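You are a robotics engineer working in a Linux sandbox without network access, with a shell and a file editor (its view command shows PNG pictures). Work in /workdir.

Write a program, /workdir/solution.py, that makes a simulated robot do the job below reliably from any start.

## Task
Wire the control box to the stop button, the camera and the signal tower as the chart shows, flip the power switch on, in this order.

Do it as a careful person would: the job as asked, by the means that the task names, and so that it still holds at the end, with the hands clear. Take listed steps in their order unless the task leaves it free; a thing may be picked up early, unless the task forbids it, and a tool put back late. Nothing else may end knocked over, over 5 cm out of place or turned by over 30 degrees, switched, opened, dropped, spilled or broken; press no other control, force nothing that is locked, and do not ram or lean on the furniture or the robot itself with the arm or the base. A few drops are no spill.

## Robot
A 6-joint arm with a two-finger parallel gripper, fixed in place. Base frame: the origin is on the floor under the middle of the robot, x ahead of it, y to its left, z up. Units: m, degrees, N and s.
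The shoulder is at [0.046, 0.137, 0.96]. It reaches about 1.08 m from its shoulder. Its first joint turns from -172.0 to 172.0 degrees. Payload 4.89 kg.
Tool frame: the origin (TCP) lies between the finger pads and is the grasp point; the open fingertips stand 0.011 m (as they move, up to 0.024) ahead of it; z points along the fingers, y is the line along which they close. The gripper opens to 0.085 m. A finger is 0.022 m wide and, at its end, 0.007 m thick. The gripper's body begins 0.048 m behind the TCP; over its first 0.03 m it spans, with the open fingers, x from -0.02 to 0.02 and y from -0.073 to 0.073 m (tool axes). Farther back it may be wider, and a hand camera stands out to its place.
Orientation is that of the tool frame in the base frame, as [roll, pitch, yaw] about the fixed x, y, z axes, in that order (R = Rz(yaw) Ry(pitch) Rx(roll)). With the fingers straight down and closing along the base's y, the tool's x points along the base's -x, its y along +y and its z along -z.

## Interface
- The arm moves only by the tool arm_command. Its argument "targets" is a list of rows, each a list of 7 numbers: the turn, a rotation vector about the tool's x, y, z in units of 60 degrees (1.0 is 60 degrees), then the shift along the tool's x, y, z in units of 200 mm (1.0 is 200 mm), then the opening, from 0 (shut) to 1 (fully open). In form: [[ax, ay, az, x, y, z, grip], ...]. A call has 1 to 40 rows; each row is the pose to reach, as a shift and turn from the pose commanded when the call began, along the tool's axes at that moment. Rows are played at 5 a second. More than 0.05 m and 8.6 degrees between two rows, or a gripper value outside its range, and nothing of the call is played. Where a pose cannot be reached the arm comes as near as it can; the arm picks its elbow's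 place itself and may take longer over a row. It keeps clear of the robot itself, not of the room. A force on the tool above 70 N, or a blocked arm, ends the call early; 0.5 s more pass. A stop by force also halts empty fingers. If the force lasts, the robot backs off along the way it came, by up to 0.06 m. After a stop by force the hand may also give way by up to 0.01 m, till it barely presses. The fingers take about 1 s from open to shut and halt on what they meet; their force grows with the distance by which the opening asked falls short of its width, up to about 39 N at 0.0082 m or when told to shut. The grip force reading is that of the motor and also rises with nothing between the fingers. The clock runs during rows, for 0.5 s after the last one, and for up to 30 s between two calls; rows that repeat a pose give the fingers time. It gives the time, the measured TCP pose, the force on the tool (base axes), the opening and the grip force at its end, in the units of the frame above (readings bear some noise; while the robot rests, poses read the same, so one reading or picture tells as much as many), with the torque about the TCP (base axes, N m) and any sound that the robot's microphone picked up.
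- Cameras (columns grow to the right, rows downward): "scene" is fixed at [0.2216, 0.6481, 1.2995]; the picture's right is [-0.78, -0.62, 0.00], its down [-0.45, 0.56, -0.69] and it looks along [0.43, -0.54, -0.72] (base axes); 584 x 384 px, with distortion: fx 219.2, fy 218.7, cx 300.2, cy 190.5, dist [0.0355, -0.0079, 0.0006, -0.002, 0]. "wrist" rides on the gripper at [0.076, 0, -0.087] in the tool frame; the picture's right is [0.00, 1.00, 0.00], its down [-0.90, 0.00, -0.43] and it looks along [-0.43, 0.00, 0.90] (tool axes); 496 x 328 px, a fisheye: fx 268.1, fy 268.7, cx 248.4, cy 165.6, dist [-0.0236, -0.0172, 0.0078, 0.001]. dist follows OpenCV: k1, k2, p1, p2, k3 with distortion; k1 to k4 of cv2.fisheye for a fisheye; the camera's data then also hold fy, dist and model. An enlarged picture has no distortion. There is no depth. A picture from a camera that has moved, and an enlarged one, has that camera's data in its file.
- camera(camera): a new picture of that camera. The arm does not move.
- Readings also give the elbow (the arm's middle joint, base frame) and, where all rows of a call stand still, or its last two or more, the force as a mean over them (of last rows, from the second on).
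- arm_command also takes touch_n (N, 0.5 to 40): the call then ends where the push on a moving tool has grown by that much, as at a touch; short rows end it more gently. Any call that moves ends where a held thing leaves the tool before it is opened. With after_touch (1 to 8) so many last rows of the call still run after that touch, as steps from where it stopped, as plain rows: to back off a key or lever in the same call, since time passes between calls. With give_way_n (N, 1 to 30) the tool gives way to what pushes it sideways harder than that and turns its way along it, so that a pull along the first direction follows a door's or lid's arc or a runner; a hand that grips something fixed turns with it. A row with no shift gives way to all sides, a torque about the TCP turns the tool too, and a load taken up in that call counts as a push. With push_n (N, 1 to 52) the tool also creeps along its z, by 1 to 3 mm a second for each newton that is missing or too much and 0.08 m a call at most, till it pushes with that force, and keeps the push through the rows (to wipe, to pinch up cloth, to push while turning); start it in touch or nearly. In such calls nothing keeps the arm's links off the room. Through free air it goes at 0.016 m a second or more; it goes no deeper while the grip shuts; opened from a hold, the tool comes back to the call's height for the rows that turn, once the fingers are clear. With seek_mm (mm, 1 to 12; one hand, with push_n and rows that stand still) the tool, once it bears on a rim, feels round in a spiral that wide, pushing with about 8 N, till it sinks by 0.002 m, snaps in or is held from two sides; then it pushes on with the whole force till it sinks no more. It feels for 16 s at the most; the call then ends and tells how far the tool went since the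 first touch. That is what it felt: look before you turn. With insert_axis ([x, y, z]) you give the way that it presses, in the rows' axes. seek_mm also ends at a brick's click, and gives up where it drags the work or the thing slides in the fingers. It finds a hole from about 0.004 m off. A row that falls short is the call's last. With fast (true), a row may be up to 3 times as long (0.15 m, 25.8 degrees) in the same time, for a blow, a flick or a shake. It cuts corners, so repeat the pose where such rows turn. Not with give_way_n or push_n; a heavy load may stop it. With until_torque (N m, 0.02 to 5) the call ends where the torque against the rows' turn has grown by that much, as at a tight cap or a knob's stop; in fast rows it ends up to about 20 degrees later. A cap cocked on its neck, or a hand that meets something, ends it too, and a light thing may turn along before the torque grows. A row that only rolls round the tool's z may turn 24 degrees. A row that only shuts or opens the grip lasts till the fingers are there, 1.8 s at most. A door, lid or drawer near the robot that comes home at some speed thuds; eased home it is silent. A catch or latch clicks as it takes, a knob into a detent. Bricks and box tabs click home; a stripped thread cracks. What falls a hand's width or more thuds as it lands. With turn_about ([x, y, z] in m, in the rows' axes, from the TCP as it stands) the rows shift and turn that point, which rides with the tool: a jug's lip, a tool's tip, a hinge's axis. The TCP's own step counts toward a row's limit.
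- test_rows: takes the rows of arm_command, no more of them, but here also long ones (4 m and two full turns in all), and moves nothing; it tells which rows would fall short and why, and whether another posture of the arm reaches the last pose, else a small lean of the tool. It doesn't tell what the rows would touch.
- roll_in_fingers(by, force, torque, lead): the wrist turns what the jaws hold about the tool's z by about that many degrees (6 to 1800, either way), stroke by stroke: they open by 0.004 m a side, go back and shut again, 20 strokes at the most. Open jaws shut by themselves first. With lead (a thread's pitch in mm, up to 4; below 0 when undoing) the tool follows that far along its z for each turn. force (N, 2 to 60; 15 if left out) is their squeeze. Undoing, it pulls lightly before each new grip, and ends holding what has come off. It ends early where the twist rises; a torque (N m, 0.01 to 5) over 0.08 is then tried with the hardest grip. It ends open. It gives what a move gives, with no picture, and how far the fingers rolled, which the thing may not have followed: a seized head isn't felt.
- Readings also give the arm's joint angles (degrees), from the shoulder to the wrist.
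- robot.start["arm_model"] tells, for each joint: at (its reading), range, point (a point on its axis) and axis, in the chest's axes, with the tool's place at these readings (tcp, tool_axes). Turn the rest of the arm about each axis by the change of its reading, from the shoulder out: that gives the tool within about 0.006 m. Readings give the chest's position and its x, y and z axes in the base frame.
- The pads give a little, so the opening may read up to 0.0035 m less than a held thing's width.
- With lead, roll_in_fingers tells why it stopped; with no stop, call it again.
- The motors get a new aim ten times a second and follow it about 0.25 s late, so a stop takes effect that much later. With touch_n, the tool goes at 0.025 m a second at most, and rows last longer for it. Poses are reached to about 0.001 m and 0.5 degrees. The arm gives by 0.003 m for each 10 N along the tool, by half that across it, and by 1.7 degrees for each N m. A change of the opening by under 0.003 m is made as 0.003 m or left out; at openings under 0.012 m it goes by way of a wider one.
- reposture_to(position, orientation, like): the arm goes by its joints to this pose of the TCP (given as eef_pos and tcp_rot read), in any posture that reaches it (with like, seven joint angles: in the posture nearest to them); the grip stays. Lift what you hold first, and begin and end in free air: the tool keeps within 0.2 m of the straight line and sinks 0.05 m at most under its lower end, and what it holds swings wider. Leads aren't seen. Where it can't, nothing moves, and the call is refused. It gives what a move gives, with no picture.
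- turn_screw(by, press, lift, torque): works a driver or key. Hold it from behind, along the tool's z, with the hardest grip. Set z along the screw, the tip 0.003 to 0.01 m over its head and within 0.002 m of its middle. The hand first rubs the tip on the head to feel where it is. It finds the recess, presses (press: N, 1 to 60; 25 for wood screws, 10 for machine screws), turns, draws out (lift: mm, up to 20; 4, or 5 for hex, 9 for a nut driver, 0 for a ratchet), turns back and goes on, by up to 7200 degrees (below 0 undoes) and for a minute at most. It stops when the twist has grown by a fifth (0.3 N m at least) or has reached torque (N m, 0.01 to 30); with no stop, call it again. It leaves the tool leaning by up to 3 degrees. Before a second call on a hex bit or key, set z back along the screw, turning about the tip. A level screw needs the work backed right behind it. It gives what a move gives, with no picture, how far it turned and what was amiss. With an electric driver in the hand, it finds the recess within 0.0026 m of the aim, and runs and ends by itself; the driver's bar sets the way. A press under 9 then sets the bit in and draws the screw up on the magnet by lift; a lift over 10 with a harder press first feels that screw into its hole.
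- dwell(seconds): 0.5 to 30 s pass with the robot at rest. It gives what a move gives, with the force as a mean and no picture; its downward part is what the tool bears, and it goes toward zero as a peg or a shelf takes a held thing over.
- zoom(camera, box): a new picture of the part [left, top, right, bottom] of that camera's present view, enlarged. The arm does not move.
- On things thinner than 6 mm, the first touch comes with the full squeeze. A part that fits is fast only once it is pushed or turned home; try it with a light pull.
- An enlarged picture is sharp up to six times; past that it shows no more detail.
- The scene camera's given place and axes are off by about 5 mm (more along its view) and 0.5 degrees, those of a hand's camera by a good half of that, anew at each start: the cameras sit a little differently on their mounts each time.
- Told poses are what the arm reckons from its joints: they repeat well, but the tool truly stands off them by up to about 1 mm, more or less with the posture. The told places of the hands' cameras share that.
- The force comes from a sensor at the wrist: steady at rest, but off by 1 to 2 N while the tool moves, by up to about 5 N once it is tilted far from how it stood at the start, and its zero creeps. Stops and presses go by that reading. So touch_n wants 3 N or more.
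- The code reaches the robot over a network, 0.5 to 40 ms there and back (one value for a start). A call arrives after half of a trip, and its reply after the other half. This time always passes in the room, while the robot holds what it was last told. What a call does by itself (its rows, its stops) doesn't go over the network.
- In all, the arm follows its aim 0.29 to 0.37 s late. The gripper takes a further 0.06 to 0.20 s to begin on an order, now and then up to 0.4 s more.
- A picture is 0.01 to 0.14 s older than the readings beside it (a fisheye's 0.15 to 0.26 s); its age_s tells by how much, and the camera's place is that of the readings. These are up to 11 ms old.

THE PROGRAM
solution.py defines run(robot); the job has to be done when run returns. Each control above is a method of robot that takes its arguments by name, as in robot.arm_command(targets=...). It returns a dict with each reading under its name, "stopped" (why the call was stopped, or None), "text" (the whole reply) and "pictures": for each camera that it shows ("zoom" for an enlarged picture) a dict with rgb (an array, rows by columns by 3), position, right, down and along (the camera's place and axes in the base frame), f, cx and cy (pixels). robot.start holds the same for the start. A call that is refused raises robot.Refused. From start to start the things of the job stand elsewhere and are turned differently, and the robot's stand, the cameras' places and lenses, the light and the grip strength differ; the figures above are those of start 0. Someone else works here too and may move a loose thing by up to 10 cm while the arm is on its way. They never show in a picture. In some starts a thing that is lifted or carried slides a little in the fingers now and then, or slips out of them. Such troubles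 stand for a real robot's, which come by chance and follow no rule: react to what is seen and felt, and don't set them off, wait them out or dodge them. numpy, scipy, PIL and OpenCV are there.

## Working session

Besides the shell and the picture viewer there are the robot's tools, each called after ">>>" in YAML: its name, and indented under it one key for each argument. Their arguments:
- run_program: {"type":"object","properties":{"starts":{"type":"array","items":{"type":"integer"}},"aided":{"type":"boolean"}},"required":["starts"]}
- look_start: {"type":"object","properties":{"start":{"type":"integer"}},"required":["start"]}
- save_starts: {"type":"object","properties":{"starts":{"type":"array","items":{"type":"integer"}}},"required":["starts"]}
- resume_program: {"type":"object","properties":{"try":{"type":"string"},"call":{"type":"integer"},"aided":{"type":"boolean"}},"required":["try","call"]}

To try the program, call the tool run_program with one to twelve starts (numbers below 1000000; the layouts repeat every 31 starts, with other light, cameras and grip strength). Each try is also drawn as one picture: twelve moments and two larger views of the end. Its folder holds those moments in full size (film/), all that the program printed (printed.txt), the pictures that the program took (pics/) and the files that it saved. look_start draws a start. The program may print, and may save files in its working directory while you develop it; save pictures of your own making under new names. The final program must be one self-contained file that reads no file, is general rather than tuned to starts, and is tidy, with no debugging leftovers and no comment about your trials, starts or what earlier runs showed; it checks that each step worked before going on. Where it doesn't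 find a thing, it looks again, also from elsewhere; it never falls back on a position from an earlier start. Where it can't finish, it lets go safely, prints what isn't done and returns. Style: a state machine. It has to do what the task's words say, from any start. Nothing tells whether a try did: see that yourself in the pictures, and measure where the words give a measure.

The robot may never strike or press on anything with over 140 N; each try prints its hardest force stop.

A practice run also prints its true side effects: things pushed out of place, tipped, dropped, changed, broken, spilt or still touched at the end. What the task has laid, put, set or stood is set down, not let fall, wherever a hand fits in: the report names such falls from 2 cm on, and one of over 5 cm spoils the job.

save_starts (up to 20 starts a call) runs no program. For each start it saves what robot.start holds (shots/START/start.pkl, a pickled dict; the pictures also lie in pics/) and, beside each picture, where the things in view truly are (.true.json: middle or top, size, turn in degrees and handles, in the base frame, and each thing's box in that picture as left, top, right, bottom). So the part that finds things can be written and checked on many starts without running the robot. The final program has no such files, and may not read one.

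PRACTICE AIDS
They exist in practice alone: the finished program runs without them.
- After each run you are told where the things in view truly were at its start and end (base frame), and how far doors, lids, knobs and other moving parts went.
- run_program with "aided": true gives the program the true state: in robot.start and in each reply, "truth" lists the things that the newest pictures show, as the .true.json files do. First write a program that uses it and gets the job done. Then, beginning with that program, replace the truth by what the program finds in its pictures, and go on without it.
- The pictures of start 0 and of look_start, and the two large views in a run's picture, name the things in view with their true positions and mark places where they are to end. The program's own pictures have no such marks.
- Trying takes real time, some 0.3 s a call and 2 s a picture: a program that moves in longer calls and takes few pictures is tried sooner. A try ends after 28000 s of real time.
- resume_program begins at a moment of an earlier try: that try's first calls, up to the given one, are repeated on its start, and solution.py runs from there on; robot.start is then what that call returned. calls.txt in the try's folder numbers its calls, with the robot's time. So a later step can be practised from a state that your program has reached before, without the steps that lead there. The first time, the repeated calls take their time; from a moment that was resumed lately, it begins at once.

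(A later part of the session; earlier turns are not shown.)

```bash
cd /workdir && cat dev/p5_plans.py
```

```text
# --------------------------------------------------------------------------------- planning

HOVER = 0.06
CARRY_HEIGHT = 0.052
OVER_CORDS = 0.0038
FIRM_TILTS = (20.0, 25.0, 15.0, 30.0)
LOOP_DEPTH = 0.19
# Where the hand may lay a lead down, and where the rest of the lead may then come to lie.
WORK_AREA = np.array([[-0.335, -0.262], [0.415, -0.075]])
SAFE_AREA = np.array([[-0.335, -0.262], [0.415, -0.030]])
# Where the left and right plugs of a lead may wait, clear of the loops of the leads before it.
PARKING = {"blue": ((-0.070, -0.130), (0.335, -0.160)),
           "yellow": ((-0.075, -0.245), (0.385, -0.240))}

Grasp = namedtuple("Grasp", "pose opening firm")
# The two ways to move a lead: a plug is laid on a spot, or the cord is pinched and drawn to a goal.
Relay = namedtuple("Relay", "plug spot")
Tug = namedtuple("Tug", "colour grasp goal")
# A move that is to free a plug, and the plug as it will then lie; None if it stays hemmed in.
Option = namedtuple("Option", "cost move outcome")


def pinching(point, heading, tilt, above=0.0):
    """The pose that has a point between the pads, and the fingertips on the table or above it."""
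    sine, cosine = np.sin(np.radians(abs(tilt))), np.cos(np.radians(tilt))
    height = above + FINGER_REACH * cosine + FINGER_HALF_WIDTH * sine
    return Pose.putting(-Z * (height - point[2]) / cosine, point, heading, tilt)


def outside(area, points):
    points = np.asarray(points)[..., :2]
    return np.linalg.norm(points - np.clip(points, *area), axis=-1)


def within(area, points):
    return outside(area, points) == 0.0


def gap(place, points):
    """The distance on the table from a place to the nearest of some points."""
    return np.linalg.norm((np.reshape(points, (-1, 3)) - place)[:, :2], axis=1).min(initial=1.0)


def any_near(points, place, heading, along, across, beyond=-1.0):
    """Whether one of the points lies in a rectangle round a place, beyond its middle strip."""
    x, y, _ = abs((points - place) @ turn(heading)).T
    return bool(np.any((x < along) & (y < across) & (y > beyond)))


def following(plug, point, goal):
    """A loose plug as it lies after a point of its lead has been led to a goal.

    Cords are stiff: a long stretch drags or pushes its plug like a rod, a short one carries it.
    """
    chord, rod = ((plug.position - place) * [1, 1, 0] for place in (point, goal))
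    span = np.linalg.norm(chord)
    rod = span * unit(rod + 1e-9)
    after = rod + (chord - rod) * np.interp(span, (0.05, 0.25), (1.0, 0.0))
    heading = plug.heading + heading_of(after) - heading_of(chord)
    return Plug.lying(plug.colour, goal + after, heading)


class Planner:
    """Finds grasps and places that suit the arm and the table as the last overview showed it."""

    def __init__(self, arm, table, failed):
        """failed: the TCP's places at grasps that did not work out."""
        self.arm, self.table, self.failed = arm, table, failed
        stub = [[0.0, -0.03, -0.004], [0.0, 0.0, 0.0]]
        self.fixed = np.array([*DEVICES, *TABS, *(p.box + stub for p in table.seated.values())])
        self.covered = {colour: table.covered_by(colour) for colour in LEADS}
        self.others = {colour: np.vstack([self.covered[lead] for lead in LEADS if lead != colour])
                       for colour in LEADS}

    def mates(self, plug):
        """The loose plugs of the same lead, but for this one."""
        return [other for other in self.table.plugs[plug.colour]
                if gap(plug.position, other.position) > 0.02]

    def strangers(self, plug):
        """The loose plugs of the other leads."""
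        return [other for colour, plugs in self.table.plugs.items() if colour != plug.colour
                for other in plugs]

    def plugs_beside(self, plug):
        """Points all over the other loose plugs."""
        others = self.mates(plug) + self.strangers(plug)
        return np.vstack([np.empty((0, 3)), *(other.footprint for other in others)])

    def in_the_way(self, colour, of):
        """Whether a loose lead lies where another's loop is to hang."""
        left, right = (SOCKET_X[socket] for socket in WIRING[of])
        loop = [[left - 0.03, -LOOP_DEPTH], [right + 0.02, 0.0]]
        return within(np.array(loop), self.covered[colour]).sum() > 12

    # -------------------------------------------------------------------------------- grasps

    def suits(self, grasp):
        """Whether the hand can come down to the grasp, and has not failed there twice."""
        alike = [np.linalg.norm(place - grasp.pose.position) < 0.012 for place in self.failed]
        poses = [grasp.pose.shifted(Z * rise) for rise in (0.0, HOVER / 2, HOVER)]
        return sum(alike) < 2 and all(
            self.arm.reaches(pose) and clearance(pose, grasp.opening, self.fixed) > 0.004
            for pose in poses)

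    def plug_grasp(self, plug, tilts, above=0.0):
        """A grasp with room for the fingers; their tips stay so far above the table."""
        cords, bodies = self.others[plug.colour], self.plugs_beside(plug)
        place, heading = plug.position, plug.heading
        for tilt, slack in product(tilts, (0.015, 0.008)):
            opening = plug.kind.width + slack
            if any_near(bodies, place, heading, 0.016, opening / 2 + 0.014 - above / 2):
                continue
            if not above and any_near(cords, place, heading, 0.014, opening / 2 + 0.008):
                continue
            grasp = Grasp(pinching(place, heading, tilt, above), opening,
                          firm=not above and tilt in FIRM_TILTS)
            if self.suits(grasp):
                return grasp
        return None

    def firm_grasp(self, plug):
        """A deep grasp from behind, fit for pushing the plug home."""
        return self.plug_grasp(plug, FIRM_TILTS)

    def light_grasp(self, plug):
        """A grasp fit for moving the plug elsewhere; it stays above any cords beside it."""
        top = plug.place(np.linspace([-0.009, 0.0, 0.006], [0.012, 0.0, 0.006], 8))
        if any(self.table.tint_at(lead, top).max() > 0.4 for lead in LEADS if lead != plug.colour):
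            return None
        return (self.plug_grasp(plug, (5.0, -5.0))
                or self.plug_grasp(plug, (0.0, 10.0, 20.0), OVER_CORDS))

    def ease(self, plug):
        """2 if a plug can be taken firmly, 1 if it can be moved, 0 if the hand cannot get at it."""
        return 2 if self.firm_grasp(plug) else 1 if self.light_grasp(plug) else 0

    def cord_grasp(self, point, heading, avoided):
        """A pinch with the fingertips on the bare table, and none of the avoided points between."""
        covered = np.vstack(list(self.covered.values()))
        for half in (0.008, 0.012, 0.017):
            if any_near(avoided, point, heading, 0.022, half + 0.009):
                return None
            if not any_near(covered, point, heading, 0.013, half + 0.009, beyond=half - 0.002):
                grasps = (Grasp(pinching(point, heading + half_turn, tilt), 2 * half, False)
                          for tilt in (0.0, 8.0, -8.0) for half_turn in (0.0, 180.0))
                return next(filter(self.suits, grasps), None)
        return None

    # -------------------------------------------------------------------------------- places

    def openness(self, plug):
        """How much room there is around a plug, up to what is plenty."""
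        edge = min(*(plug.position[:2] - WORK_AREA[0]), *(WORK_AREA[1] - plug.position[:2]))
        return min(0.04, gap(plug.position, self.others[plug.colour]), 0.02 + edge)

    def crowding(self, plug, others):
        """How much closer a plug lies to other plugs than suits the fingers."""
        return max(0.0, 0.05 - gap(plug.position, [other.position for other in others]))

    def harmless(self, colour, point, goals, cord_length, followers):
        """Those goals to which a point of a lead may be taken.

        So much cord must reach there from the lead's seated plug, if any, and the loose plugs that
        follow must not be pushed towards the table's edges or the devices.
        """
        seated = self.table.seated.values()
        tails = [plug.place(TAIL * X) for plug in seated if plug.colour == colour]
        return [goal for goal in goals[within(WORK_AREA, goals)]
                if all(np.linalg.norm(goal - tail) < cord_length - 0.04 for tail in tails)
                and all(outside(SAFE_AREA, following(plug, point, goal).position)
                        < outside(SAFE_AREA, plug.position) + 0.003 for plug in followers)]

    def spots(self, plug, around, heading, followers):
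        """The plug as it could be laid down round a place."""
        steps = np.arange(-0.15, 0.151, 0.015)
        places = plane(np.array([*around[:2], 0.0]), X, Y, steps, steps).reshape(-1, 3)
        length = LEADS[plug.colour].cord_length
        return [Plug.lying(plug.colour, place, heading)
                for place in self.harmless(plug.colour, plug.position, places, length, followers)]

    def handy(self, spot):
        """Whether a plug can be laid on a spot, and taken firmly from there."""
        over = pinching(spot.position, spot.heading, 15.0).shifted(Z * HOVER)
        return self.arm.reaches(over, 0.0) and self.firm_grasp(spot)

    def spot_near(self, plug, wanted, heading):
        """A handy spot for a plug near a wanted place, which leaves room at its other end too."""
        mates, strangers = self.mates(plug), self.strangers(plug)

        def cost(spot):
            ends = [following(mate, plug.position, spot.position) for mate in mates]
            return (np.linalg.norm(spot.position[:2] - wanted[:2]) - 4.0 * self.openness(spot)
                    + 3.0 * sum(self.crowding(end, strangers) for end in ends))

        spots = sorted(self.spots(plug, wanted, heading, mates), key=cost)
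        return next(filter(self.handy, spots), None)

    # ------------------------------------------------------------------------ freeing a plug

    def relays(self, plug):
        """Options to shift a plug by laying the other plug of its lead elsewhere."""
        for handle in filter(self.ease, self.mates(plug)):
            for spot in self.spots(handle, handle.position, handle.heading, [plug]):
                moved = following(plug, handle.position, spot.position)
                cost = (0.15 * gap(handle.position, spot.position) + 0.04 - self.openness(spot)
                        - self.openness(moved))
                if gap(plug.position, moved.position) > 0.02:
                    yield Option(cost, Relay(handle, spot), moved)

    def doubles_back(self, colour, stretch, bight):
        """Whether a cord comes back so close to a stretch of it; it might snare a finger."""
        chord = stretch[0] - stretch[-1]
        own = self.covered[colour]
        own = own[np.linalg.norm((own[:, None] - stretch)[..., :2], axis=2).min(axis=1) > 0.008]
        return any_near(own, stretch.mean(axis=0), heading_of(chord), 0.02, bight)

    def pinches(self, plug, avoided, bight):
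        """Where a plug's cord can be pinched: each point, its way from the plug, and the grasp."""
        cord, length = self.table.cord_from(plug), LEADS[plug.colour].cord_length
        spare = 0.12 if len(self.table.open_sockets(plug.colour)) == 1 else 0.03
        for index in range(5, min(len(cord) - 2, int((length - spare) / CORD_STEP)), 2):
            if not self.doubles_back(plug.colour, cord[index - 5:index + 6], bight):
                along = heading_of(cord[index - 2] - cord[index + 2])
                grasp = self.cord_grasp(cord[index], along, avoided)
                if grasp:
                    yield cord[index], index * CORD_STEP, grasp

    def tugs(self, plug, avoided, bight):
        """Options to shift a plug by its cord; other cords between the fingers come along."""
        colour, bodies = plug.colour, self.plugs_beside(plug)
        shifts = np.array([level(heading) * length for heading in np.arange(0.0, 360.0, 30.0)
                           for length in (0.04, 0.07, 0.10, 0.14)])
        for point, stretch, grasp in self.pinches(plug, avoided, bight):
            jaws = point, grasp.pose.heading, 0.013, grasp.opening / 2
            caught = [other for other in self.strangers(plug)
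                      if any_near(self.covered[other.colour], *jaws)]
            followers = [plug, *self.mates(plug), *caught]
            rest = LEADS[colour].cord_length - stretch
            for goal in self.harmless(colour, point, point + shifts, rest, followers):
                moved = following(plug, point, goal)
                crowding = self.crowding(moved, [following(end, point, goal) for end in caught])
                cost = 0.15 * gap(point, goal) + 0.1 * stretch + crowding - self.openness(moved)
                if gap(plug.position, moved.position) > 0.02 and gap(goal, bodies) > 0.025:
                    tug = Tug(colour, grasp, grasp.pose.shifted(goal - point))
                    yield Option(cost, tug, moved if crowding < 0.015 else None)

    def feasible(self, move):
        return self.arm.reaches(move.goal) if isinstance(move, Tug) else self.handy(move.spot)

    def freeing(self, plug, surely=False):
        """A move that frees a plug; else, unless it has to do so surely, one that may help.

        The kinds of moves, best first: of its lead alone, of a plug that lies beside it, of the
        lead's other plug so that this can serve as a handle, and of several cords together.
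        """
        wired = [self.covered[colour] for colour in LEADS
                 if colour != plug.colour and len(self.table.open_sockets(colour)) < 2]
        fewest = np.vstack([self.plugs_beside(plug), *wired])
        neighbours = [other for other in self.strangers(plug) if self.crowding(plug, [other])]
        stuck = [mate for mate in self.mates(plug) if not self.ease(mate)]
        kinds = [chain(self.relays(plug), self.tugs(plug, self.others[plug.colour], 0.03)),
                 chain(*map(self.relays, neighbours)),
                 chain(*(self.tugs(mate, self.others[plug.colour], 0.03) for mate in stuck)),
                 self.tugs(plug, fewest, 0.03)]
        doubtful = []
        for kind in kinds:
            options = sorted(kind, key=lambda option: option.cost)[:120]
            options = [option for option in options if self.feasible(option.move)]
            for good_enough in (self.firm_grasp, self.light_grasp):
                for option in options:
                    if option.outcome and good_enough(option.outcome):
                        log('   sure', kinds.index(kind), good_enough.__name__, np.round(option.outcome.position[:2], 3))  # dev
                        return option.move
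            doubtful += options[:1]
        if surely:
            return None
        doubtful = doubtful or sorted(self.tugs(plug, fewest, 0.0), key=lambda option: option.cost)
        log('   doubtful', doubtful and doubtful[0].outcome and np.round(doubtful[0].outcome.position[:2], 3))  # dev
        return next((option.move for option in doubtful if self.feasible(option.move)), None)
```

```bash
cd /workdir && sed -n 1,330p dev/p6_job.py
```

```text
# ---------------------------------------------------------------------------------- the job

# Hand camera views of the sockets: x along the row, heading, tilt and distance.
SOCKET_VIEWS = [(-0.07, 90, 40, 0.25), (-0.20, 120, 40, 0.22), (-0.15, 55, 30, 0.23),
                (0.02, 120, 40, 0.22), (0.14, 90, 25, 0.24), (0.20, 60, 40, 0.22),
                (0.24, 90, 40, 0.22)]
# Hand camera places for an overview of the table, with the hand's tilt.
OVERVIEWS = [((0.02, -0.18, 0.38), -5.5), ((-0.05, -0.22, 0.42), -3.0), ((0.10, -0.24, 0.39), 0.0)]
# Where a plug is tried on its socket, one place after the other.
TRIES = [0.0 * Z, -0.0018 * Z, 0.0018 * Z, 0.0014 * X, -0.0014 * X, -0.0035 * Z, 0.0035 * Z]
# Where, ahead of the TCP and above it, the middle of a plug must be for a hard push.
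FIRM_HOLD = np.array([[-0.005, -0.0255], [0.008, -0.010]])
STAND_OFF = 0.030
LOOK_BACK = np.array([0.0, -0.02, 0.06])
SLACK = 3.5
SNAG = 9.0
FIRM_PUSH = 20.0
HARDEST_PUSH = 54.0
PAST_THE_RIM = 0.0032
MOST_PARKINGS = 3
MOST_EARLY_MOVES = 4
MOST_SETBACKS = 40
MOST_OVERVIEWS = 70


class Job:
    """The state machine: each state is a method that returns the next one."""

    def __init__(self, robot):
        self.robot = robot
        self.arm = Arm(robot)
        self.survey = self.lens = self.neutral = self.table = self.planner = None
        self.plug = self.grasp = self.socket = self.spot = self.tug = None
        self.held = None                # the plug in the fingers, in the hand's axes
        self.socket_shift = np.zeros(3)
        self.seated = {}                # for each socket, the plug that is home in it
        self.in_doubt = None            # a socket in which a plug may have been left loose
        self.parked, self.freed = Counter(), Counter()
        self.failed = []                # where grasps have failed since the last plug went home
        self.powered = False
        self.setbacks = self.overviews = self.blind_looks = self.tries = 0

    def run(self):
        state = self.find_rig
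        while state:
            log('STATE', state.__name__)  # dev
            try:
                state = state()
            except (Setback, self.robot.Refused, ValueError, cv2.error) as trouble:
                print(f"{state.__name__}: {trouble}")
                log('SETBACK', state.__name__, trouble)  # dev
                if state in (self.hover_over_plug, self.take_plug, self.pull_cord) and self.grasp:
                    self.failed.append(self.grasp.pose.position)
                self.setbacks += 1
                state = self.recover if self.setbacks <= MOST_SETBACKS + 3 else None
        self.report()

    # ------------------------------------------------------------------------------ helpers

    def picture(self):
        return self.robot.camera(camera="wrist")["pictures"]["wrist"]

    def close_up(self, points):
        """An enlarged view of the points through the hand camera."""
        picture = self.survey.pictures[0]
        position, axes = self.arm.reading()
        lens = axes @ self.lens
        now = {**picture, "position": position + lens[:, 3],
               "right": lens[:, 0], "down": lens[:, 1], "along": lens[:, 2]}
        pixels = self.survey.view(now).project(points)
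        size = np.array(picture["rgb"].shape[1::-1])
        side = np.clip(np.ptp(pixels, axis=0).max(), 90, size.min())
        corner = np.clip((pixels.min(axis=0) + pixels.max(axis=0) - side) / 2, 0, size - side)
        box = [int(value) for value in (*corner, *corner + side)]
        return self.survey.view(self.robot.zoom(camera="wrist", box=box)["pictures"]["zoom"])

    def sight_plug(self, guess, leeway, also=()):
        around = guess.place(corners([[TAIL - 0.012, -0.02, -0.01], [0.035, 0.02, 0.01]]))
        view = self.close_up(np.vstack([around, *also]))
        pads = [self.arm.measured.place(finger_outline(self.arm.width, side)[0])
                for side in (-1, 1) if self.held]
        fit = fit_plug(view, lead_tints(view.rgb, self.neutral), guess, leeway, pads)
        dev_fit(self, view, guess, fit)  # dev
        return fit, view

    def obstacles(self):
        return np.vstack([DEVICES, *([plug.box] for plug in self.seated.values())])

    def travel(self, goal, opening, touch=None):
        """Takes the empty hand to a pose, over or past everything that stands on the table."""
        arm, obstacles, narrow = self.arm, self.obstacles(), min(opening, self.arm.opening)
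        least = min(0.012, clearance(goal, narrow, obstacles) - 0.001)

        def route(height, back):
            lifted, gate = arm.pose.raised_to(height), goal.raised_to(height)
            return [lifted, lifted.shifted(-Y * back), gate.shifted(-Y * back), goal]

        def merits(waypoints):
            lift, across = (len(arm.way(waypoints[:count], 0.02)) for count in (1, 2))
            poses = arm.way(waypoints, 0.02)
            return (all(clearance(pose, narrow, obstacles) > least for pose in poses[across - 1:]),
                    all(arm.reaches(pose, 0.0) for pose in poses[lift - 1:]))

        lifted, *onward = max((route(height, back) for height in (0.09, 0.12, 0.15, 0.19, 0.24)
                               for back in (0.0, 0.06)), key=merits)
        if lifted.position[2] > arm.pose.position[2] + 0.001:
            arm.go(lifted, step=0.025, touch=touch)
        if narrow < arm.opening - 0.002:
            arm.set_opening(narrow)
        arm.go(*onward, touch=touch)
        if opening > arm.opening + 0.002:
            arm.set_opening(opening)

    def touch_down(self, pose, beyond=0.004):
        """Lowers the hand to a pose until it feels something. Gives how far short that was."""
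        if not self.arm.move(pose.shifted(Z * 0.012), step=0.01, touch=6.0):
            self.arm.move(pose.shifted(-Z * beyond), step=0.002, touch=4.0)
        return self.arm.measured.position[2] - pose.position[2]

    def home(self, socket):
        """The plug that belongs in a socket, as it is when it is home."""
        colour = next(colour for colour, sockets in WIRING.items() if socket in sockets)
        return Plug.seated(colour, self.survey.sockets[socket])

    def leaning(self, held, goal):
        """The hand's pose that has a held plug at a goal; a round plug is rolled to gain reach."""
        tilt = np.clip(-held.pitch, 11.0, 32.0) + goal.pitch
        leans = (0.0, 10.0, -10.0, 20.0, -20.0) if held.kind.round_pin else (0.0,)
        poses = [Pose.putting(held.tip, goal.tip, goal.heading, tilt, lean) for lean in leans]
        return next((pose for pose in poses if self.arm.reaches(pose, 0.04)),
                    max(poses, key=lambda pose: self.arm.posture(pose)[2]))

    def at_socket(self, depth):
        """The hand's pose that has the held plug's tip so deep in its socket."""
        at_home = self.leaning(self.held, self.home(self.socket))
        return at_home.shifted(Y * (depth - self.held.kind.pin))

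    def held_plug(self):
        return self.held.carried(HAND, self.arm.measured)

    def check_hold(self):
        if not 0.011 < self.arm.width < 0.022:
            raise Setback(f"the {self.held.colour} plug is not in the fingers")

    # ------------------------------------------------------------------------ finding things

    def find_rig(self):
        """Finds the row of devices roughly: in the scene camera, else by a look around."""
        self.arm.frame = BASE
        scene = self.robot.camera(camera="scene") if self.setbacks else self.robot.start
        rig = find_rig(scene["pictures"]["scene"])
        for tilt, bearing in product((15.0, 30.0), (50.0, 20.0, 80.0, -10.0, -40.0)):
            if rig is not None:
                break
            self.arm.go(Pose(level(bearing) * 0.5 + Z * 1.15, bearing, tilt))
            rig = find_rig(self.picture())
        if rig is None:
            raise Setback("the devices are nowhere to be seen")
        self.arm.frame = rig
        return self.survey_sockets

    def survey_sockets(self):
        """Measures the sockets and the hand camera's mount."""
        for x in (0.0, -0.06, 0.06):
            pose = Pose.looking([x, 0.0, 0.06], 0.42, 90.0, 10.0)
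            if self.arm.reaches(pose):
                self.arm.go(pose.raised_to(self.arm.pose.position[2]), pose)
                rig = find_rig(self.picture())
                if rig is not None:
                    break
        else:
            raise Setback("the hand camera does not show the devices")
        survey = Survey(rig)
        for x, heading, tilt, distance in SOCKET_VIEWS:
            self.arm.frame = survey.frame
            pose = Pose.looking([x, 0.0, SOCKET_Z], distance, heading, tilt)
            if self.arm.reaches(pose):
                self.arm.go(pose)
                survey.add(self.picture())
        if survey.seldom_seen():
            raise Setback(f"no clear sight of the sockets {survey.seldom_seen()}")
        position, axes = self.arm.reading()
        last = survey.pictures[-1]
        self.lens = axes.T @ np.column_stack([last["right"], last["down"], last["along"],
                                              last["position"] - position])
        self.survey, self.arm.frame = survey, survey.frame
        dev_survey(self)  # dev
        return self.look_over

    def look_over(self):
        """Takes an overview of the table."""
        self.overviews += 1
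        if self.overviews > MOST_OVERVIEWS:
            return self.withdraw
        place, tilt = OVERVIEWS[self.blind_looks % len(OVERVIEWS)]
        self.travel(Pose.putting(CAMERA_PLACE, place, 90.0, tilt), FULL_OPENING, touch=SNAG)
        self.map_table(self.picture())
        return self.feel_table if self.survey.table_height is None else self.choose

    def map_table(self, picture):
        view = self.survey.view(picture)
        bare = MAP_POINTS[within(WORK_AREA, MAP_POINTS) & view.shows(MAP_POINTS)]
        self.neutral = np.median(view.rgb[tuple(np.int32(view.project(bare)).T[::-1])], axis=0)
        self.table = TableMap(view, self.neutral, self.seated)
        self.seated = dict(self.table.seated)
        self.planner = Planner(self.arm, self.table, self.failed)
        dev_map(self)  # dev

    def feel_table(self):
        """Touches a bare spot of the table, which pins down the heights of the survey."""
        spots = plane(0.0, X, Y, np.arange(-0.15, 0.15, 0.02), np.arange(-0.26, -0.07, 0.02))
        covered = np.vstack(list(self.planner.covered.values()))
        pose = pinching(max(spots.reshape(-1, 3), key=lambda spot: gap(spot, covered)), 90.0, 0.0)
        self.travel(pose.shifted(Z * HOVER), 0.015)
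        height = self.touch_down(pose, 0.008)
        if abs(height) > 0.0065:
            raise Setback("the table is not where it was seen")
        self.arm.move(pose.shifted(Z * HOVER))
        self.survey.table_height = self.survey.frame.origin[2] + height
        self.survey.fit()
        self.arm.frame = self.survey.frame
        dev_survey(self)  # dev
        self.map_table(self.table.view.picture)
        return self.choose

    # ------------------------------------------------------------------------------ deciding

    def choose(self):
        """Picks the next plug to move: out of the way of the lead in turn, or into its socket.

        A lead's left plug goes in first. A plug that the hand cannot get at is freed beforehand,
        while its lead is still loose, and one that stays out of sight is drawn in by its lead.
        """
        waiting = [colour for colour in WIRING if self.table.open_sockets(colour)]
        if not waiting:
            return self.check_wiring
        colour, self.socket, self.spot = waiting[0], None, None
        if self.choose_parking(colour):
            return self.plan_grasp
        sockets, plugs = self.table.open_sockets(colour), self.table.plugs[colour]
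        if len(plugs) < len(sockets):
            self.blind_looks += 1
            if self.blind_looks % len(OVERVIEWS):
                raise Setback(f"a {colour} plug is not in sight")
            return self.free(self.table.lost_end(colour))
        self.blind_looks = 0
        eases = [self.planner.ease(plug) for plug in plugs]
        if len(plugs) == 2 and 0 in eases and self.freed[colour] < MOST_EARLY_MOVES:
            self.freed[colour] += 1
            move = self.planner.freeing(plugs[eases.index(0)], surely=eases[0] > 0)
            if move:
                return self.begin(move)
        end = 0 if eases[0] else np.argmax(eases)
        self.plug, self.socket = plugs[end], sockets[end]
        return self.plan_grasp

    def choose_parking(self, in_turn):
        """Chooses a plug, and a spot for it, of a lead that lies in an earlier one's way."""
        order = list(WIRING)
        for colour in reversed(PARKING):
            earlier = order[:min(order.index(in_turn) + 1, order.index(colour))]
            in_the_way = any(self.planner.in_the_way(colour, of) for of in earlier)
            if len(self.table.plugs[colour]) < 2 or not in_the_way:
                continue
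            for end, heading in ((1, 0.0), (0, 180.0)):
                plug, wanted = self.table.plugs[colour][end], np.array(PARKING[colour][end])
                if self.parked[colour, end] < MOST_PARKINGS:
                    spot = self.planner.spot_near(plug, wanted, heading)
                    if spot and np.linalg.norm(spot.position - plug.position) > 0.035:
                        self.parked[colour, end] += 1
                        self.plug, self.spot = plug, spot
                        return True
        return False

    def choose_grasp(self):
        self.grasp = self.planner.firm_grasp(self.plug) or self.planner.light_grasp(self.plug)
        return self.grasp

    def plan_grasp(self):
        """Plans to take the chosen plug; where the hand cannot get at it, to free it first."""
        return self.hover_over_plug if self.choose_grasp() else self.free(self.plug)

    def free(self, plug):
        move = self.planner.freeing(plug)
        if move is None:
            self.blind_looks += 1
            self.failed.clear()
            raise Setback(f"there is no room to take the {plug.colour} lead")
        return self.begin(move)

    def begin(self, move):
        """The state with which a planned move begins."""
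        if isinstance(move, Tug):
            self.tug = move
            return self.pull_cord
        self.plug, self.spot, self.socket = *move, None
        log('   relay', self.plug.colour, np.round(self.plug.position, 3), np.round(self.spot.position, 3))  # dev
        return self.plan_grasp

    # ------------------------------------------------------------------------ moving a lead

    def hover_over_plug(self):
        """Goes over the chosen plug and measures it from close by."""
        for _ in range(3):
            self.travel(self.grasp.pose.shifted(Z * HOVER), self.grasp.opening)
            fit, _ = self.sight_plug(self.plug, LYING)
            if fit.overlap < 0.7:
                raise Setback(f"the {self.plug.colour} plug is not where it was seen")
            moved = np.linalg.norm(fit.plug.position - self.plug.position)
            self.plug = fit.plug
            self.table.correct(fit.plug)
            if not self.choose_grasp():
                return self.plan_grasp
            if moved < 0.014:
                return self.take_plug
        raise Setback(f"the {self.plug.colour} plug does not lie still")

    def grip(self, grasp):
        """Comes down to a grasp by feel and shuts the fingers."""
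        self.arm.move(grasp.pose.shifted(Z * 0.03), opening=grasp.opening, step=0.02)
        short = self.touch_down(grasp.pose, 0.0 if grasp.pose.lowest > 0.002 else 0.003)
        log('   short', round(short * 1e3, 1))  # dev
        if short > 0.002:
            raise Setback("the fingers came down on something")
        self.arm.move(self.arm.measured.shifted(Z * 0.0006))
        self.arm.set_opening(0.0)

    def note_hold(self):
```

```bash
cd /workdir && sed -n 331,600p dev/p6_job.py; cat dev/hook.py dev/ex_resume.py dev/faults.py
```

```text
        """Notes where the chosen plug sits in the fingers that have just shut on it."""
        plug = self.plug.carried(self.arm.measured, HAND)
        self.held = Plug(plug.colour, plug.position * [1, 0, 1], turn(0.0, plug.pitch))
        self.check_hold()

    def take_plug(self):
        self.grip(self.grasp)
        self.note_hold()
        square = self.plug.kind.width - 0.001 < self.arm.width < 0.0167
        if self.socket and self.grasp.firm and square:
            return self.carry_to_socket
        if self.spot is None:
            front = self.survey.sockets[self.socket] - Y * 0.11
            wanted = self.plug.position + unit(front - self.plug.position) * 0.04
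            self.spot = self.planner.spot_near(self.plug, wanted, self.plug.heading)
        if self.spot is None:
            raise Setback(f"there is no room to lay the {self.plug.colour} plug down")
        return self.lay_plug

    def draw(self, *waypoints):
        """Moves what is held, but does not pull hard on it."""
        if self.arm.move(*waypoints, step=0.02, touch=SNAG):
            raise Setback("the lead has caught on something")

    def carry(self, goal):
        """Lifts the held plug a little and takes it, clear of the devices, to above a pose."""
        lifted, goal = (pose.shifted(Z * (CARRY_HEIGHT - pose.place(self.held.position)[2]))
                        for pose in (self.arm.pose, goal))
        nearest = max(-0.035, lifted.place(self.held.tip)[1] + 0.002)
        for back in (0.0, 0.02, 0.04, 0.07, 0.10):
            route = [lifted, lifted.shifted(-Y * back), goal]
            if all(clearance(pose, self.arm.width, self.obstacles()) > 0.004
                   and pose.place(self.held.tip)[1] < nearest
                   for pose in self.arm.way(route, 0.01)[5:]):
                break
        self.draw(*route)
        self.check_hold()

    def carry_to_socket(self):
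        self.carry(self.at_socket(-0.07))
        self.arm.go(self.at_socket(-STAND_OFF), step=0.01)
        self.tries = 0
        return self.aim

    def lay_plug(self):
        poses = (Pose.putting(self.held.position, self.spot.position, self.spot.heading, tilt)
                 for tilt in (self.arm.pose.tilt, 15.0))
        pose = next((p for p in poses if self.arm.reaches(p.shifted(Z * 0.045), 0.0)), None)
        if pose is None:
            raise Setback("the spot for the plug is out of reach")
        self.carry(pose)
        self.set_down()
        return self.look_over

    def set_down(self):
        self.touch_down(self.arm.pose.shifted(-Z * (self.held_plug().position[2] - 0.007)), 0.001)
        self.held = None
        self.arm.set_opening(self.arm.width + 0.012)

    def pull_cord(self):
        """Pinches a cord and draws it to another place."""
        colour, grasp, goal = self.tug
        self.grasp = grasp
        log('   tug', colour, np.round(grasp.pose.position, 3), np.round(goal.position, 3))  # dev
        self.travel(grasp.pose.shifted(Z * HOVER), grasp.opening)
        self.grip(grasp)
        if not 0.0008 < self.arm.width < 0.0095:
            raise Setback(f"the fingers did not get the {colour} cord")
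        lift = Z * 0.022
        self.draw(grasp.pose.shifted(lift), goal.shifted(lift))
        self.arm.move(goal.shifted(Z * 0.004), step=0.006, touch=5.0)
        self.arm.set_opening(grasp.opening)
        if np.linalg.norm(self.arm.force) > SLACK:
            raise Setback(f"the {colour} cord has not left the fingers")
        return self.look_over

    # ---------------------------------------------------------------------------- plugging in

    def aim(self):
        """Measures the held plug and its socket in one picture."""
        self.check_hold()
        socket = self.survey.sockets[self.socket]
        around = socket + corners([[-0.014, 0.0, -0.013], [0.014, 0.0, 0.013]])
        fit, view = self.sight_plug(self.held_plug(), HELD, [around])
        held = fit.plug.carried(self.arm.measured, HAND)
        log('   held', np.round(held.position * 1e3, 1), round(held.pitch, 1))  # dev
        firm = 7.0 < -held.pitch < 36.0 and within(FIRM_HOLD, held.position[::2])
        if fit.overlap < 0.88 or not firm:
            raise Setback(f"the {held.colour} plug has shifted too far in the fingers")
        seen = sight_socket(view, self.socket, socket, 0.003)
        self.held, self.socket_shift = held, np.zeros(3) if seen is None else seen - socket
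        log('   socket', seen is not None and np.round(self.socket_shift * 1e3, 1))  # dev
        return self.push_home

    def push_home(self):
        """Pushes the plug in step by step until it snaps home; backs off if it meets the rim."""
        shift = self.socket_shift + TRIES[self.tries]
        travel, pin = -0.004, self.held.kind.pin
        wanted = self.at_socket(travel).shifted(shift)
        self.arm.move(wanted.shifted(-Y * 0.004), step=0.008)
        self.arm.move(wanted, step=0.002, rest=2)
        miss = (wanted.place(self.held.tip) - self.held_plug().tip) * [1, 0, 1]
        log('   miss', np.round(miss * 1e3, 1))  # dev
        shift = shift + 0.6 * miss
        idle, self.arm.sounds, self.in_doubt = self.arm.force, [], self.socket
        depth = push = 0.0
        while push < HARDEST_PUSH and depth < pin + 0.006 and (push < 15.0 or depth > PAST_THE_RIM):
            travel += 0.004 if push < 5.0 or (depth > PAST_THE_RIM and push < 30.0) else 0.0025
            if travel > pin + 0.03:
                break
            self.arm.move(self.at_socket(travel).shifted(shift), step=0.002, rest=2)
            load, depth = self.arm.force - idle, self.held_plug().tip[1]
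            push = -load[1]
            log('   push', round(travel * 1e3, 1), round(depth * 1e3, 1), np.round(load, 1), self.arm.sounds[-1], dev_truth(self, self.held_plug()))  # dev
            if self.arm.heard("snap") and push > FIRM_PUSH:
                break
            shift = shift + np.clip(load * [1, 0, 1] / 9000.0, -0.0006, 0.0006)
        if self.arm.heard("snap"):
            return self.let_go_of_plug
        self.arm.go(self.at_socket(-0.004).shifted(shift), self.at_socket(-STAND_OFF), step=0.006)
        self.tries += 1
        if self.tries == len(TRIES):
            raise Setback(f"the {self.held.colour} plug does not go into {self.socket}")
        return self.aim

    def let_go_of_plug(self):
        """Takes the push off the plug that has snapped home, opens and backs away."""
        self.seated[self.socket] = self.home(self.socket)
        self.failed.clear()
        for _ in range(3):
            if -self.arm.force[1] < 4.0:
                break
            relief = Y * (self.arm.force[1] + 2.0) / 3000.0
            self.arm.move(self.arm.pose.shifted(relief), step=0.003, rest=2)
        self.held = None
        self.arm.set_opening(0.030)
        pose = self.arm.pose
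        self.arm.go(pose.shifted(pose.axes[:, 2] * 0.03), pose.shifted(LOOK_BACK), step=0.015)
        return self.inspect_socket

    def holding(self, plug):
        """The hand's pose that would hold a plug at its socket firmly."""
        return self.leaning(Plug(plug.colour, -Z * 0.021, turn(0.0, -20.0)), plug)

    def is_home(self, socket):
        """Takes a close look at a socket: whether its plug has snapped and sits at full depth."""
        plug = self.home(socket)
        pose = self.holding(plug).shifted(LOOK_BACK)
        if np.linalg.norm(pose.position - self.arm.pose.position) > 0.03:
            self.travel(pose, 0.030)
        fit, _ = self.sight_plug(plug, SEATED)
        short = plug.position - fit.plug.position
        deep = fit.overlap > 0.7 and abs(short[0]) < 0.004 and short[1] < 0.0022
        return socket in self.seated and deep

    def inspect_socket(self):
        """Looks at the socket in doubt; a plug that hangs loosely in it is pushed in anew."""
        self.socket = self.in_doubt
        if not self.is_home(self.socket):
            self.seated.pop(self.socket, None)
            home = self.home(self.socket)
            fit, _ = self.sight_plug(replace(home, position=home.position - Y * 0.006), HANGING)
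            off = np.linalg.norm(fit.plug.tip - home.tip)
            if fit.overlap > 0.8 and off < home.kind.pin + 0.004:
                self.plug = fit.plug
                return self.retake_plug
        self.in_doubt = None
        return self.look_over

    def retake_plug(self):
        """Takes a plug that hangs in its socket and draws it back."""
        pose = self.holding(self.plug)
        self.arm.move(pose.shifted(pose.axes[:, 2] * 0.04), opening=0.030, step=0.015)
        if self.arm.move(pose, step=0.005, rest=1, touch=6.0):
            raise Setback("the fingers came down on something")
        self.arm.set_opening(0.0)
        self.note_hold()
        drawn = pose.shifted(-self.plug.axes[:, 0] * 0.02)
        self.arm.go(drawn, self.at_socket(-STAND_OFF), step=0.004)
        self.tries = 0
        return self.aim

    # ------------------------------------------------------------------------------ finishing

    def check_wiring(self):
        """Looks closely at every plug once more before the power goes on."""
        for socket in sorted(self.seated, key=SOCKET_X.get, reverse=True):
            if not self.is_home(socket):
                self.in_doubt = socket
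                return self.inspect_socket
        return self.switch_on

    def switch_on(self):
        """Presses the rocker's ON end with the shut fingers, then feels whether it stays down."""
        top = Pose(ROCKER + X * 0.008 + Z * (FINGER_REACH + 0.004), 90.0)
        self.travel(top.shifted(Z * 0.04), 0.0)
        idle, self.arm.sounds = self.arm.force, []
        self.touch_down(top, 0.008)
        for _ in range(10):
            sunk, push = (top.position - self.arm.measured.position)[2], (self.arm.force - idle)[2]
            if sunk > (0.0024 if self.arm.heard("click") else 0.0034) or push > 45.0:
                break
            self.arm.move(self.arm.pose.shifted(-Z * 0.002), rest=2)
        self.arm.go(top.shifted(Z * 0.013), step=0.01)
        height = self.touch_down(top, 0.008)
        log('   rocker', height, self.arm.heard("click"))  # dev
        self.powered = -0.0062 < height < -0.0022
        if not self.powered:
            raise Setback("the power switch has not gone over")
        return self.withdraw

    def recover(self):
        """Sets down what the fingers hold, and starts again from a look at the table."""
        giving_up = self.setbacks >= MOST_SETBACKS
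        if self.survey is None:
            return None if giving_up else self.find_rig
        if self.held is not None and self.arm.width > 0.008:
            back = self.arm.pose.shifted(Y * min(0.0, -0.085 - self.held_plug().position[1]))
            if not (self.arm.move(back, step=0.01, touch=12.0) and self.in_doubt):
                self.set_down()
        self.held = None
        self.arm.set_opening(max(self.arm.opening, self.arm.width + 0.010))
        if np.linalg.norm(self.arm.force) > SLACK:
            self.get_free()
        if giving_up:
            return self.withdraw
        return self.inspect_socket if self.in_doubt else self.look_over

    def get_free(self):
        """Sheds a cord that is round a finger: gives way to its pull and opens wide."""
        arm, obstacles = self.arm, self.obstacles()
        poses = [arm.pose.shifted(unit(arm.force) * way).raised_to(0.045) for way in (0.03, 0.015)]
        for opening, pose in product((FULL_OPENING, 0.06, 0.04), poses):
            if arm.reaches(pose) and clearance(pose, opening, obstacles) > 0.004:
                arm.move(pose, step=0.01, touch=SNAG)
                arm.set_opening(opening)
                return

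    def withdraw(self):
        place, tilt = OVERVIEWS[0]
        self.travel(Pose.putting(CAMERA_PLACE, place, 90.0, tilt), FULL_OPENING, touch=SNAG)
        self.picture()  # dev
        return None

    def report(self):
        missing = [f"the {colour} lead is not in {socket}" for colour, sockets in WIRING.items()
                   for socket in sockets if socket not in self.seated]
        missing += [] if self.powered else ["the power is not on"]
        if missing:
            print("Not done: " + "; ".join(missing))
        else:
            print("All three leads are wired and the power is on.")


def run(robot):
    Job(robot).run()


# ---- dev hook
import pickle as _pk, time as _tm, traceback as _tb
_LOG = open('log.txt', 'w')
def log(*a): print(*a, file=_LOG, flush=True)
class _Spy:
    def __init__(s, robot): s._r = robot; s.n = 0; s.last = robot.start; s.pics = []; s.start = robot.start; s.truth = None; s.Refused = robot.Refused
    def __getattr__(s, name):
        f = getattr(s._r, name)
        def call(**kw):
            r = f(**kw); s.n += 1
            if 'eef_pos' in r: s.last = r
            s.truth = r.get('truth') or s.truth
            for cam, p in (r.get('pictures') or {}).items():
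                s.pics.append({'n': s.n, 'cam': cam, 'pic': p, 'tcp': s.last['eef_pos'], 'rot': s.last['tcp_rot'], 'w': s.last['gripper_width'], 'truth': r.get('truth')})
            if name == 'arm_command':
                log(f"#{s.n} t={r['clock']} rows={len(kw['targets'])} p={r['eef_pos']} r={r['tcp_rot']} F={r.get('mean force', r['wrist_force'])} w={r['gripper_width']} j7={r['joint angles'][6]} el={r['joint angles'][3]} {r.get('heard', '')} {(r['stopped'] or '')[:110]} {[l[:120] for l in r['text'].splitlines() if 'reach' in l] or ''}")
            else: log(f"#{s.n} {name}")
            return r
        return call
_run = run
def run(robot):
    spy = _Spy(robot); t = _tm.time()
    try: _run(spy)
    finally:
        log('real', round(_tm.time() - t), 'pics', len(spy.pics))
        for p in spy.pics: p['pic'] = {**p['pic'], 'rgb': cv2.imencode('.png', np.ascontiguousarray(p['pic']['rgb']))[1]}
        _pk.dump(spy.pics, open('pics.pkl', 'wb'))
_N = [0]
def dev_survey(job):
    _pk.dump((job.survey.frame.origin, job.survey.frame.yaw, job.survey.mount), open('sv.pkl', 'wb'))
    log('   survey', job.survey.frame, np.round(job.survey.mount * 1e3, 1), len(job.survey.sightings))
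def dev_truth(job, plug):
    tr = job.robot.truth
    if not tr: return ''
    F = job.arm.frame
    L = [t for t in tr if t['name'] == plug.colour + ' plug']
    if not L: return ''
    t = min(L, key=lambda t: np.linalg.norm(F.from_base(t['centre']) - plug.position))
    h = t['yaw'] + 90 - F.yaw
    c = plug.place(X * (0.005 if plug.colour == 'blue' else 0.003))
    return f"TRUE-est {np.round((F.from_base(t['centre']) - c) @ turn(plug.heading) * 1e3, 1)} dh={wrap(h - plug.heading):.1f} tilt={t['tilt']} pitch={plug.pitch:.1f}"
def dev_fit(job, view, guess, fit):
    im = view.rgb[..., ::-1].copy()
    m = getattr(fit_plug, 'mask', None)
    if m is not None and fit.overlap: im[m ^ ndimage.binary_erosion(m)] = (255, 255, 255)
    for s in fit.plug.kind.solids:
        cv2.polylines(im, [cv2.convexHull(np.int32(view.project(fit.plug.place(s)) * 16))], True, (0, 255, 0), 1, cv2.LINE_AA, 4)
    cv2.putText(im, f"#{job.robot.n} {fit.overlap:.2f}", (4, 490), 0, 0.7, (0, 255, 255), 2)
    cv2.imwrite(f"fit{job.robot.n:03d}.jpg", im)
    job.robot.pics[-1]['guess'] = (guess.colour, guess.position, guess.axes); job.robot.pics[-1]['neutral'] = job.neutral
    log('   fit', guess.colour, round(fit.overlap, 2), np.round(fit.plug.position * 1e3, 1), round(fit.plug.heading, 1), 'moved', np.round((fit.plug.position - guess.position) @ guess.axes * 1e3, 1), dev_truth(job, fit.plug))
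def dev_map(job):
    M = job.table
    g = plane(Z * 0.005, X, Y, np.arange(-0.42, 0.5, 0.001), np.arange(0.05, -0.33, -0.001))
    im = np.ascontiguousarray(M.view.sample(g).astype(np.uint8)[..., ::-1])
    px = lambda p: (int((p[0] + 0.42) * 1000), int((0.05 - p[1]) * 1000))
    for L in M.plugs.values():
        for p in L: cv2.arrowedLine(im, px(p.place(X * 0.02)), px(p.place(X * 0.05)), (0, 255, 0), 1)
    cv2.putText(im, f"#{job.robot.n}", (4, 372), 0, 0.8, (0, 255, 255), 2)
    cv2.imwrite(f"map{job.robot.n:03d}.jpg", im)
    log('   map', list(M.seated), {c: [(*np.int32(p.position[:2] * 1e3).tolist(), int(p.heading)) for p in L] for c, L in M.plugs.items()})

# ---- dev: resume in the snag of 019_start3
_run0 = _run
def _run(robot):
    robot.start = {**robot.start, "arm_model": {k: np.array(v) for k, v in {'at': [60.38, -8.18, 0.0, 103.15, 94.99, 90.01, 60.37], 'range': [[-170.0, 170.0], [-95.0, 112.0], [0.0, 0.0], [2.0, 164.0], [-66.0, 273.0], [-170.0, 170.0], [-175.0, 175.0]], 'point': [[0.06, 0.0, 0.0], [-0.06, 0.0682, 0.0], [-0.06, 0.0682, 0.0], [0.024, -0.0491, 0.4207], [0.2171, 0.2904, 0.3867], [0.1067, 0.3532, 0.3867], [0.1561, 0.4401, 0.2867]], 'axis': [[0.0, 0.0, 1.0], [-0.8693, 0.4943, 0.0], [0.0, 0.0, 0.0], [-0.8693, 0.4943, 0.0], [0.8693, -0.4943, 0.0], [-0.4943, -0.8693, -0.0003], [0.0003, 0.0001, -1.0]], 'slides': [False, False, False, False, False, False, False], 'tcp': [0.1562, 0.4401, 0.1447], 'tool_axes': [[-1.0, -0.0002, -0.0003], [-0.0002, 1.0, 0.0001], [0.0003, 0.0001, -1.0]]}.items()}, "chest position": [-0.0001, -0.0002, 0.96]}
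    job = Job(robot)
    job.survey = Survey(Frame(np.array([0.4448235602771694, 0.6949205755449193, 0.7397153864043892]), -0.11432335242713626)); job.survey.mount = np.array([-0.002247303340435174, 0.0011283536460659116, -0.0055443735672832, -0.00019446322679068513, 0.0048585281956507655, 0.0023928842778229297]); job.survey.table_height = 0.74
    job.arm.frame = job.survey.frame
    job.seated["STOP"] = job.home("STOP")
    job.find_rig = FIRST(job)
    job.choose = lambda: None
    job.run()
def FIRST(job):
    return job.look_over

# ---- dev: the program itself lets go of plugs / aims badly, to exercise its recovery code
_rng = [None]; _left = Counter(drop=5, half=1, aim=1)
def _rand(job):
    if _rng[0] is None: _rng[0] = np.random.default_rng(int(job.robot.start['pictures']['scene']['rgb'].sum()) % 2**31)
    return _rng[0]
_draw = Job.draw
def _draw_f(self, *waypoints):
    r = _rand(self)
    if self.held is not None and _left['drop'] > 0 and r.random() < (0.6 if self.held.colour == 'blue' else 0.3):
        _left['drop'] -= 1
        way = self.arm.way(waypoints, 0.02); k = int(r.integers(2, max(3, len(way))))
        log('   FAULT drop', self.held.colour, k, len(way))
        self.arm.move(*way[:k], step=0.021, touch=9.0)
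        self.arm.move(*way[k:k + 3], opening=0.05, step=0.021, rest=2)
        self.arm.set_opening(0.0)
        raise Setback('FAULT drop')
    return _draw(self, *waypoints)
Job.draw = _draw_f
_push = Job.push_home
def push_home(self):
    r = _rand(self); u = r.random()
    if _left['half'] > 0 and u < 0.25:
        _left['half'] -= 1
        d = float(r.choice([0.003, 0.006, 0.008, 0.010]))
        log('   FAULT half', self.held.colour, d)
        self.in_doubt = self.socket
        self.arm.move(self.at_socket(-0.004).shifted(self.socket_shift), step=0.008)
        self.arm.move(self.at_socket(d).shifted(self.socket_shift), step=0.002, rest=2)
        self.arm.set_opening(0.03); self.held = None
        raise Setback('FAULT half')
    if _left['aim'] > 0 and u > 0.7:
        _left['aim'] -= 1
        e = r.choice([-1, 1]) * 0.0045 * (X if r.random() < 0.5 else Z)
        log('   FAULT aim', self.held.colour, e)
        self.socket_shift = self.socket_shift + e
    return _push(self)
Job.push_home = push_home
```

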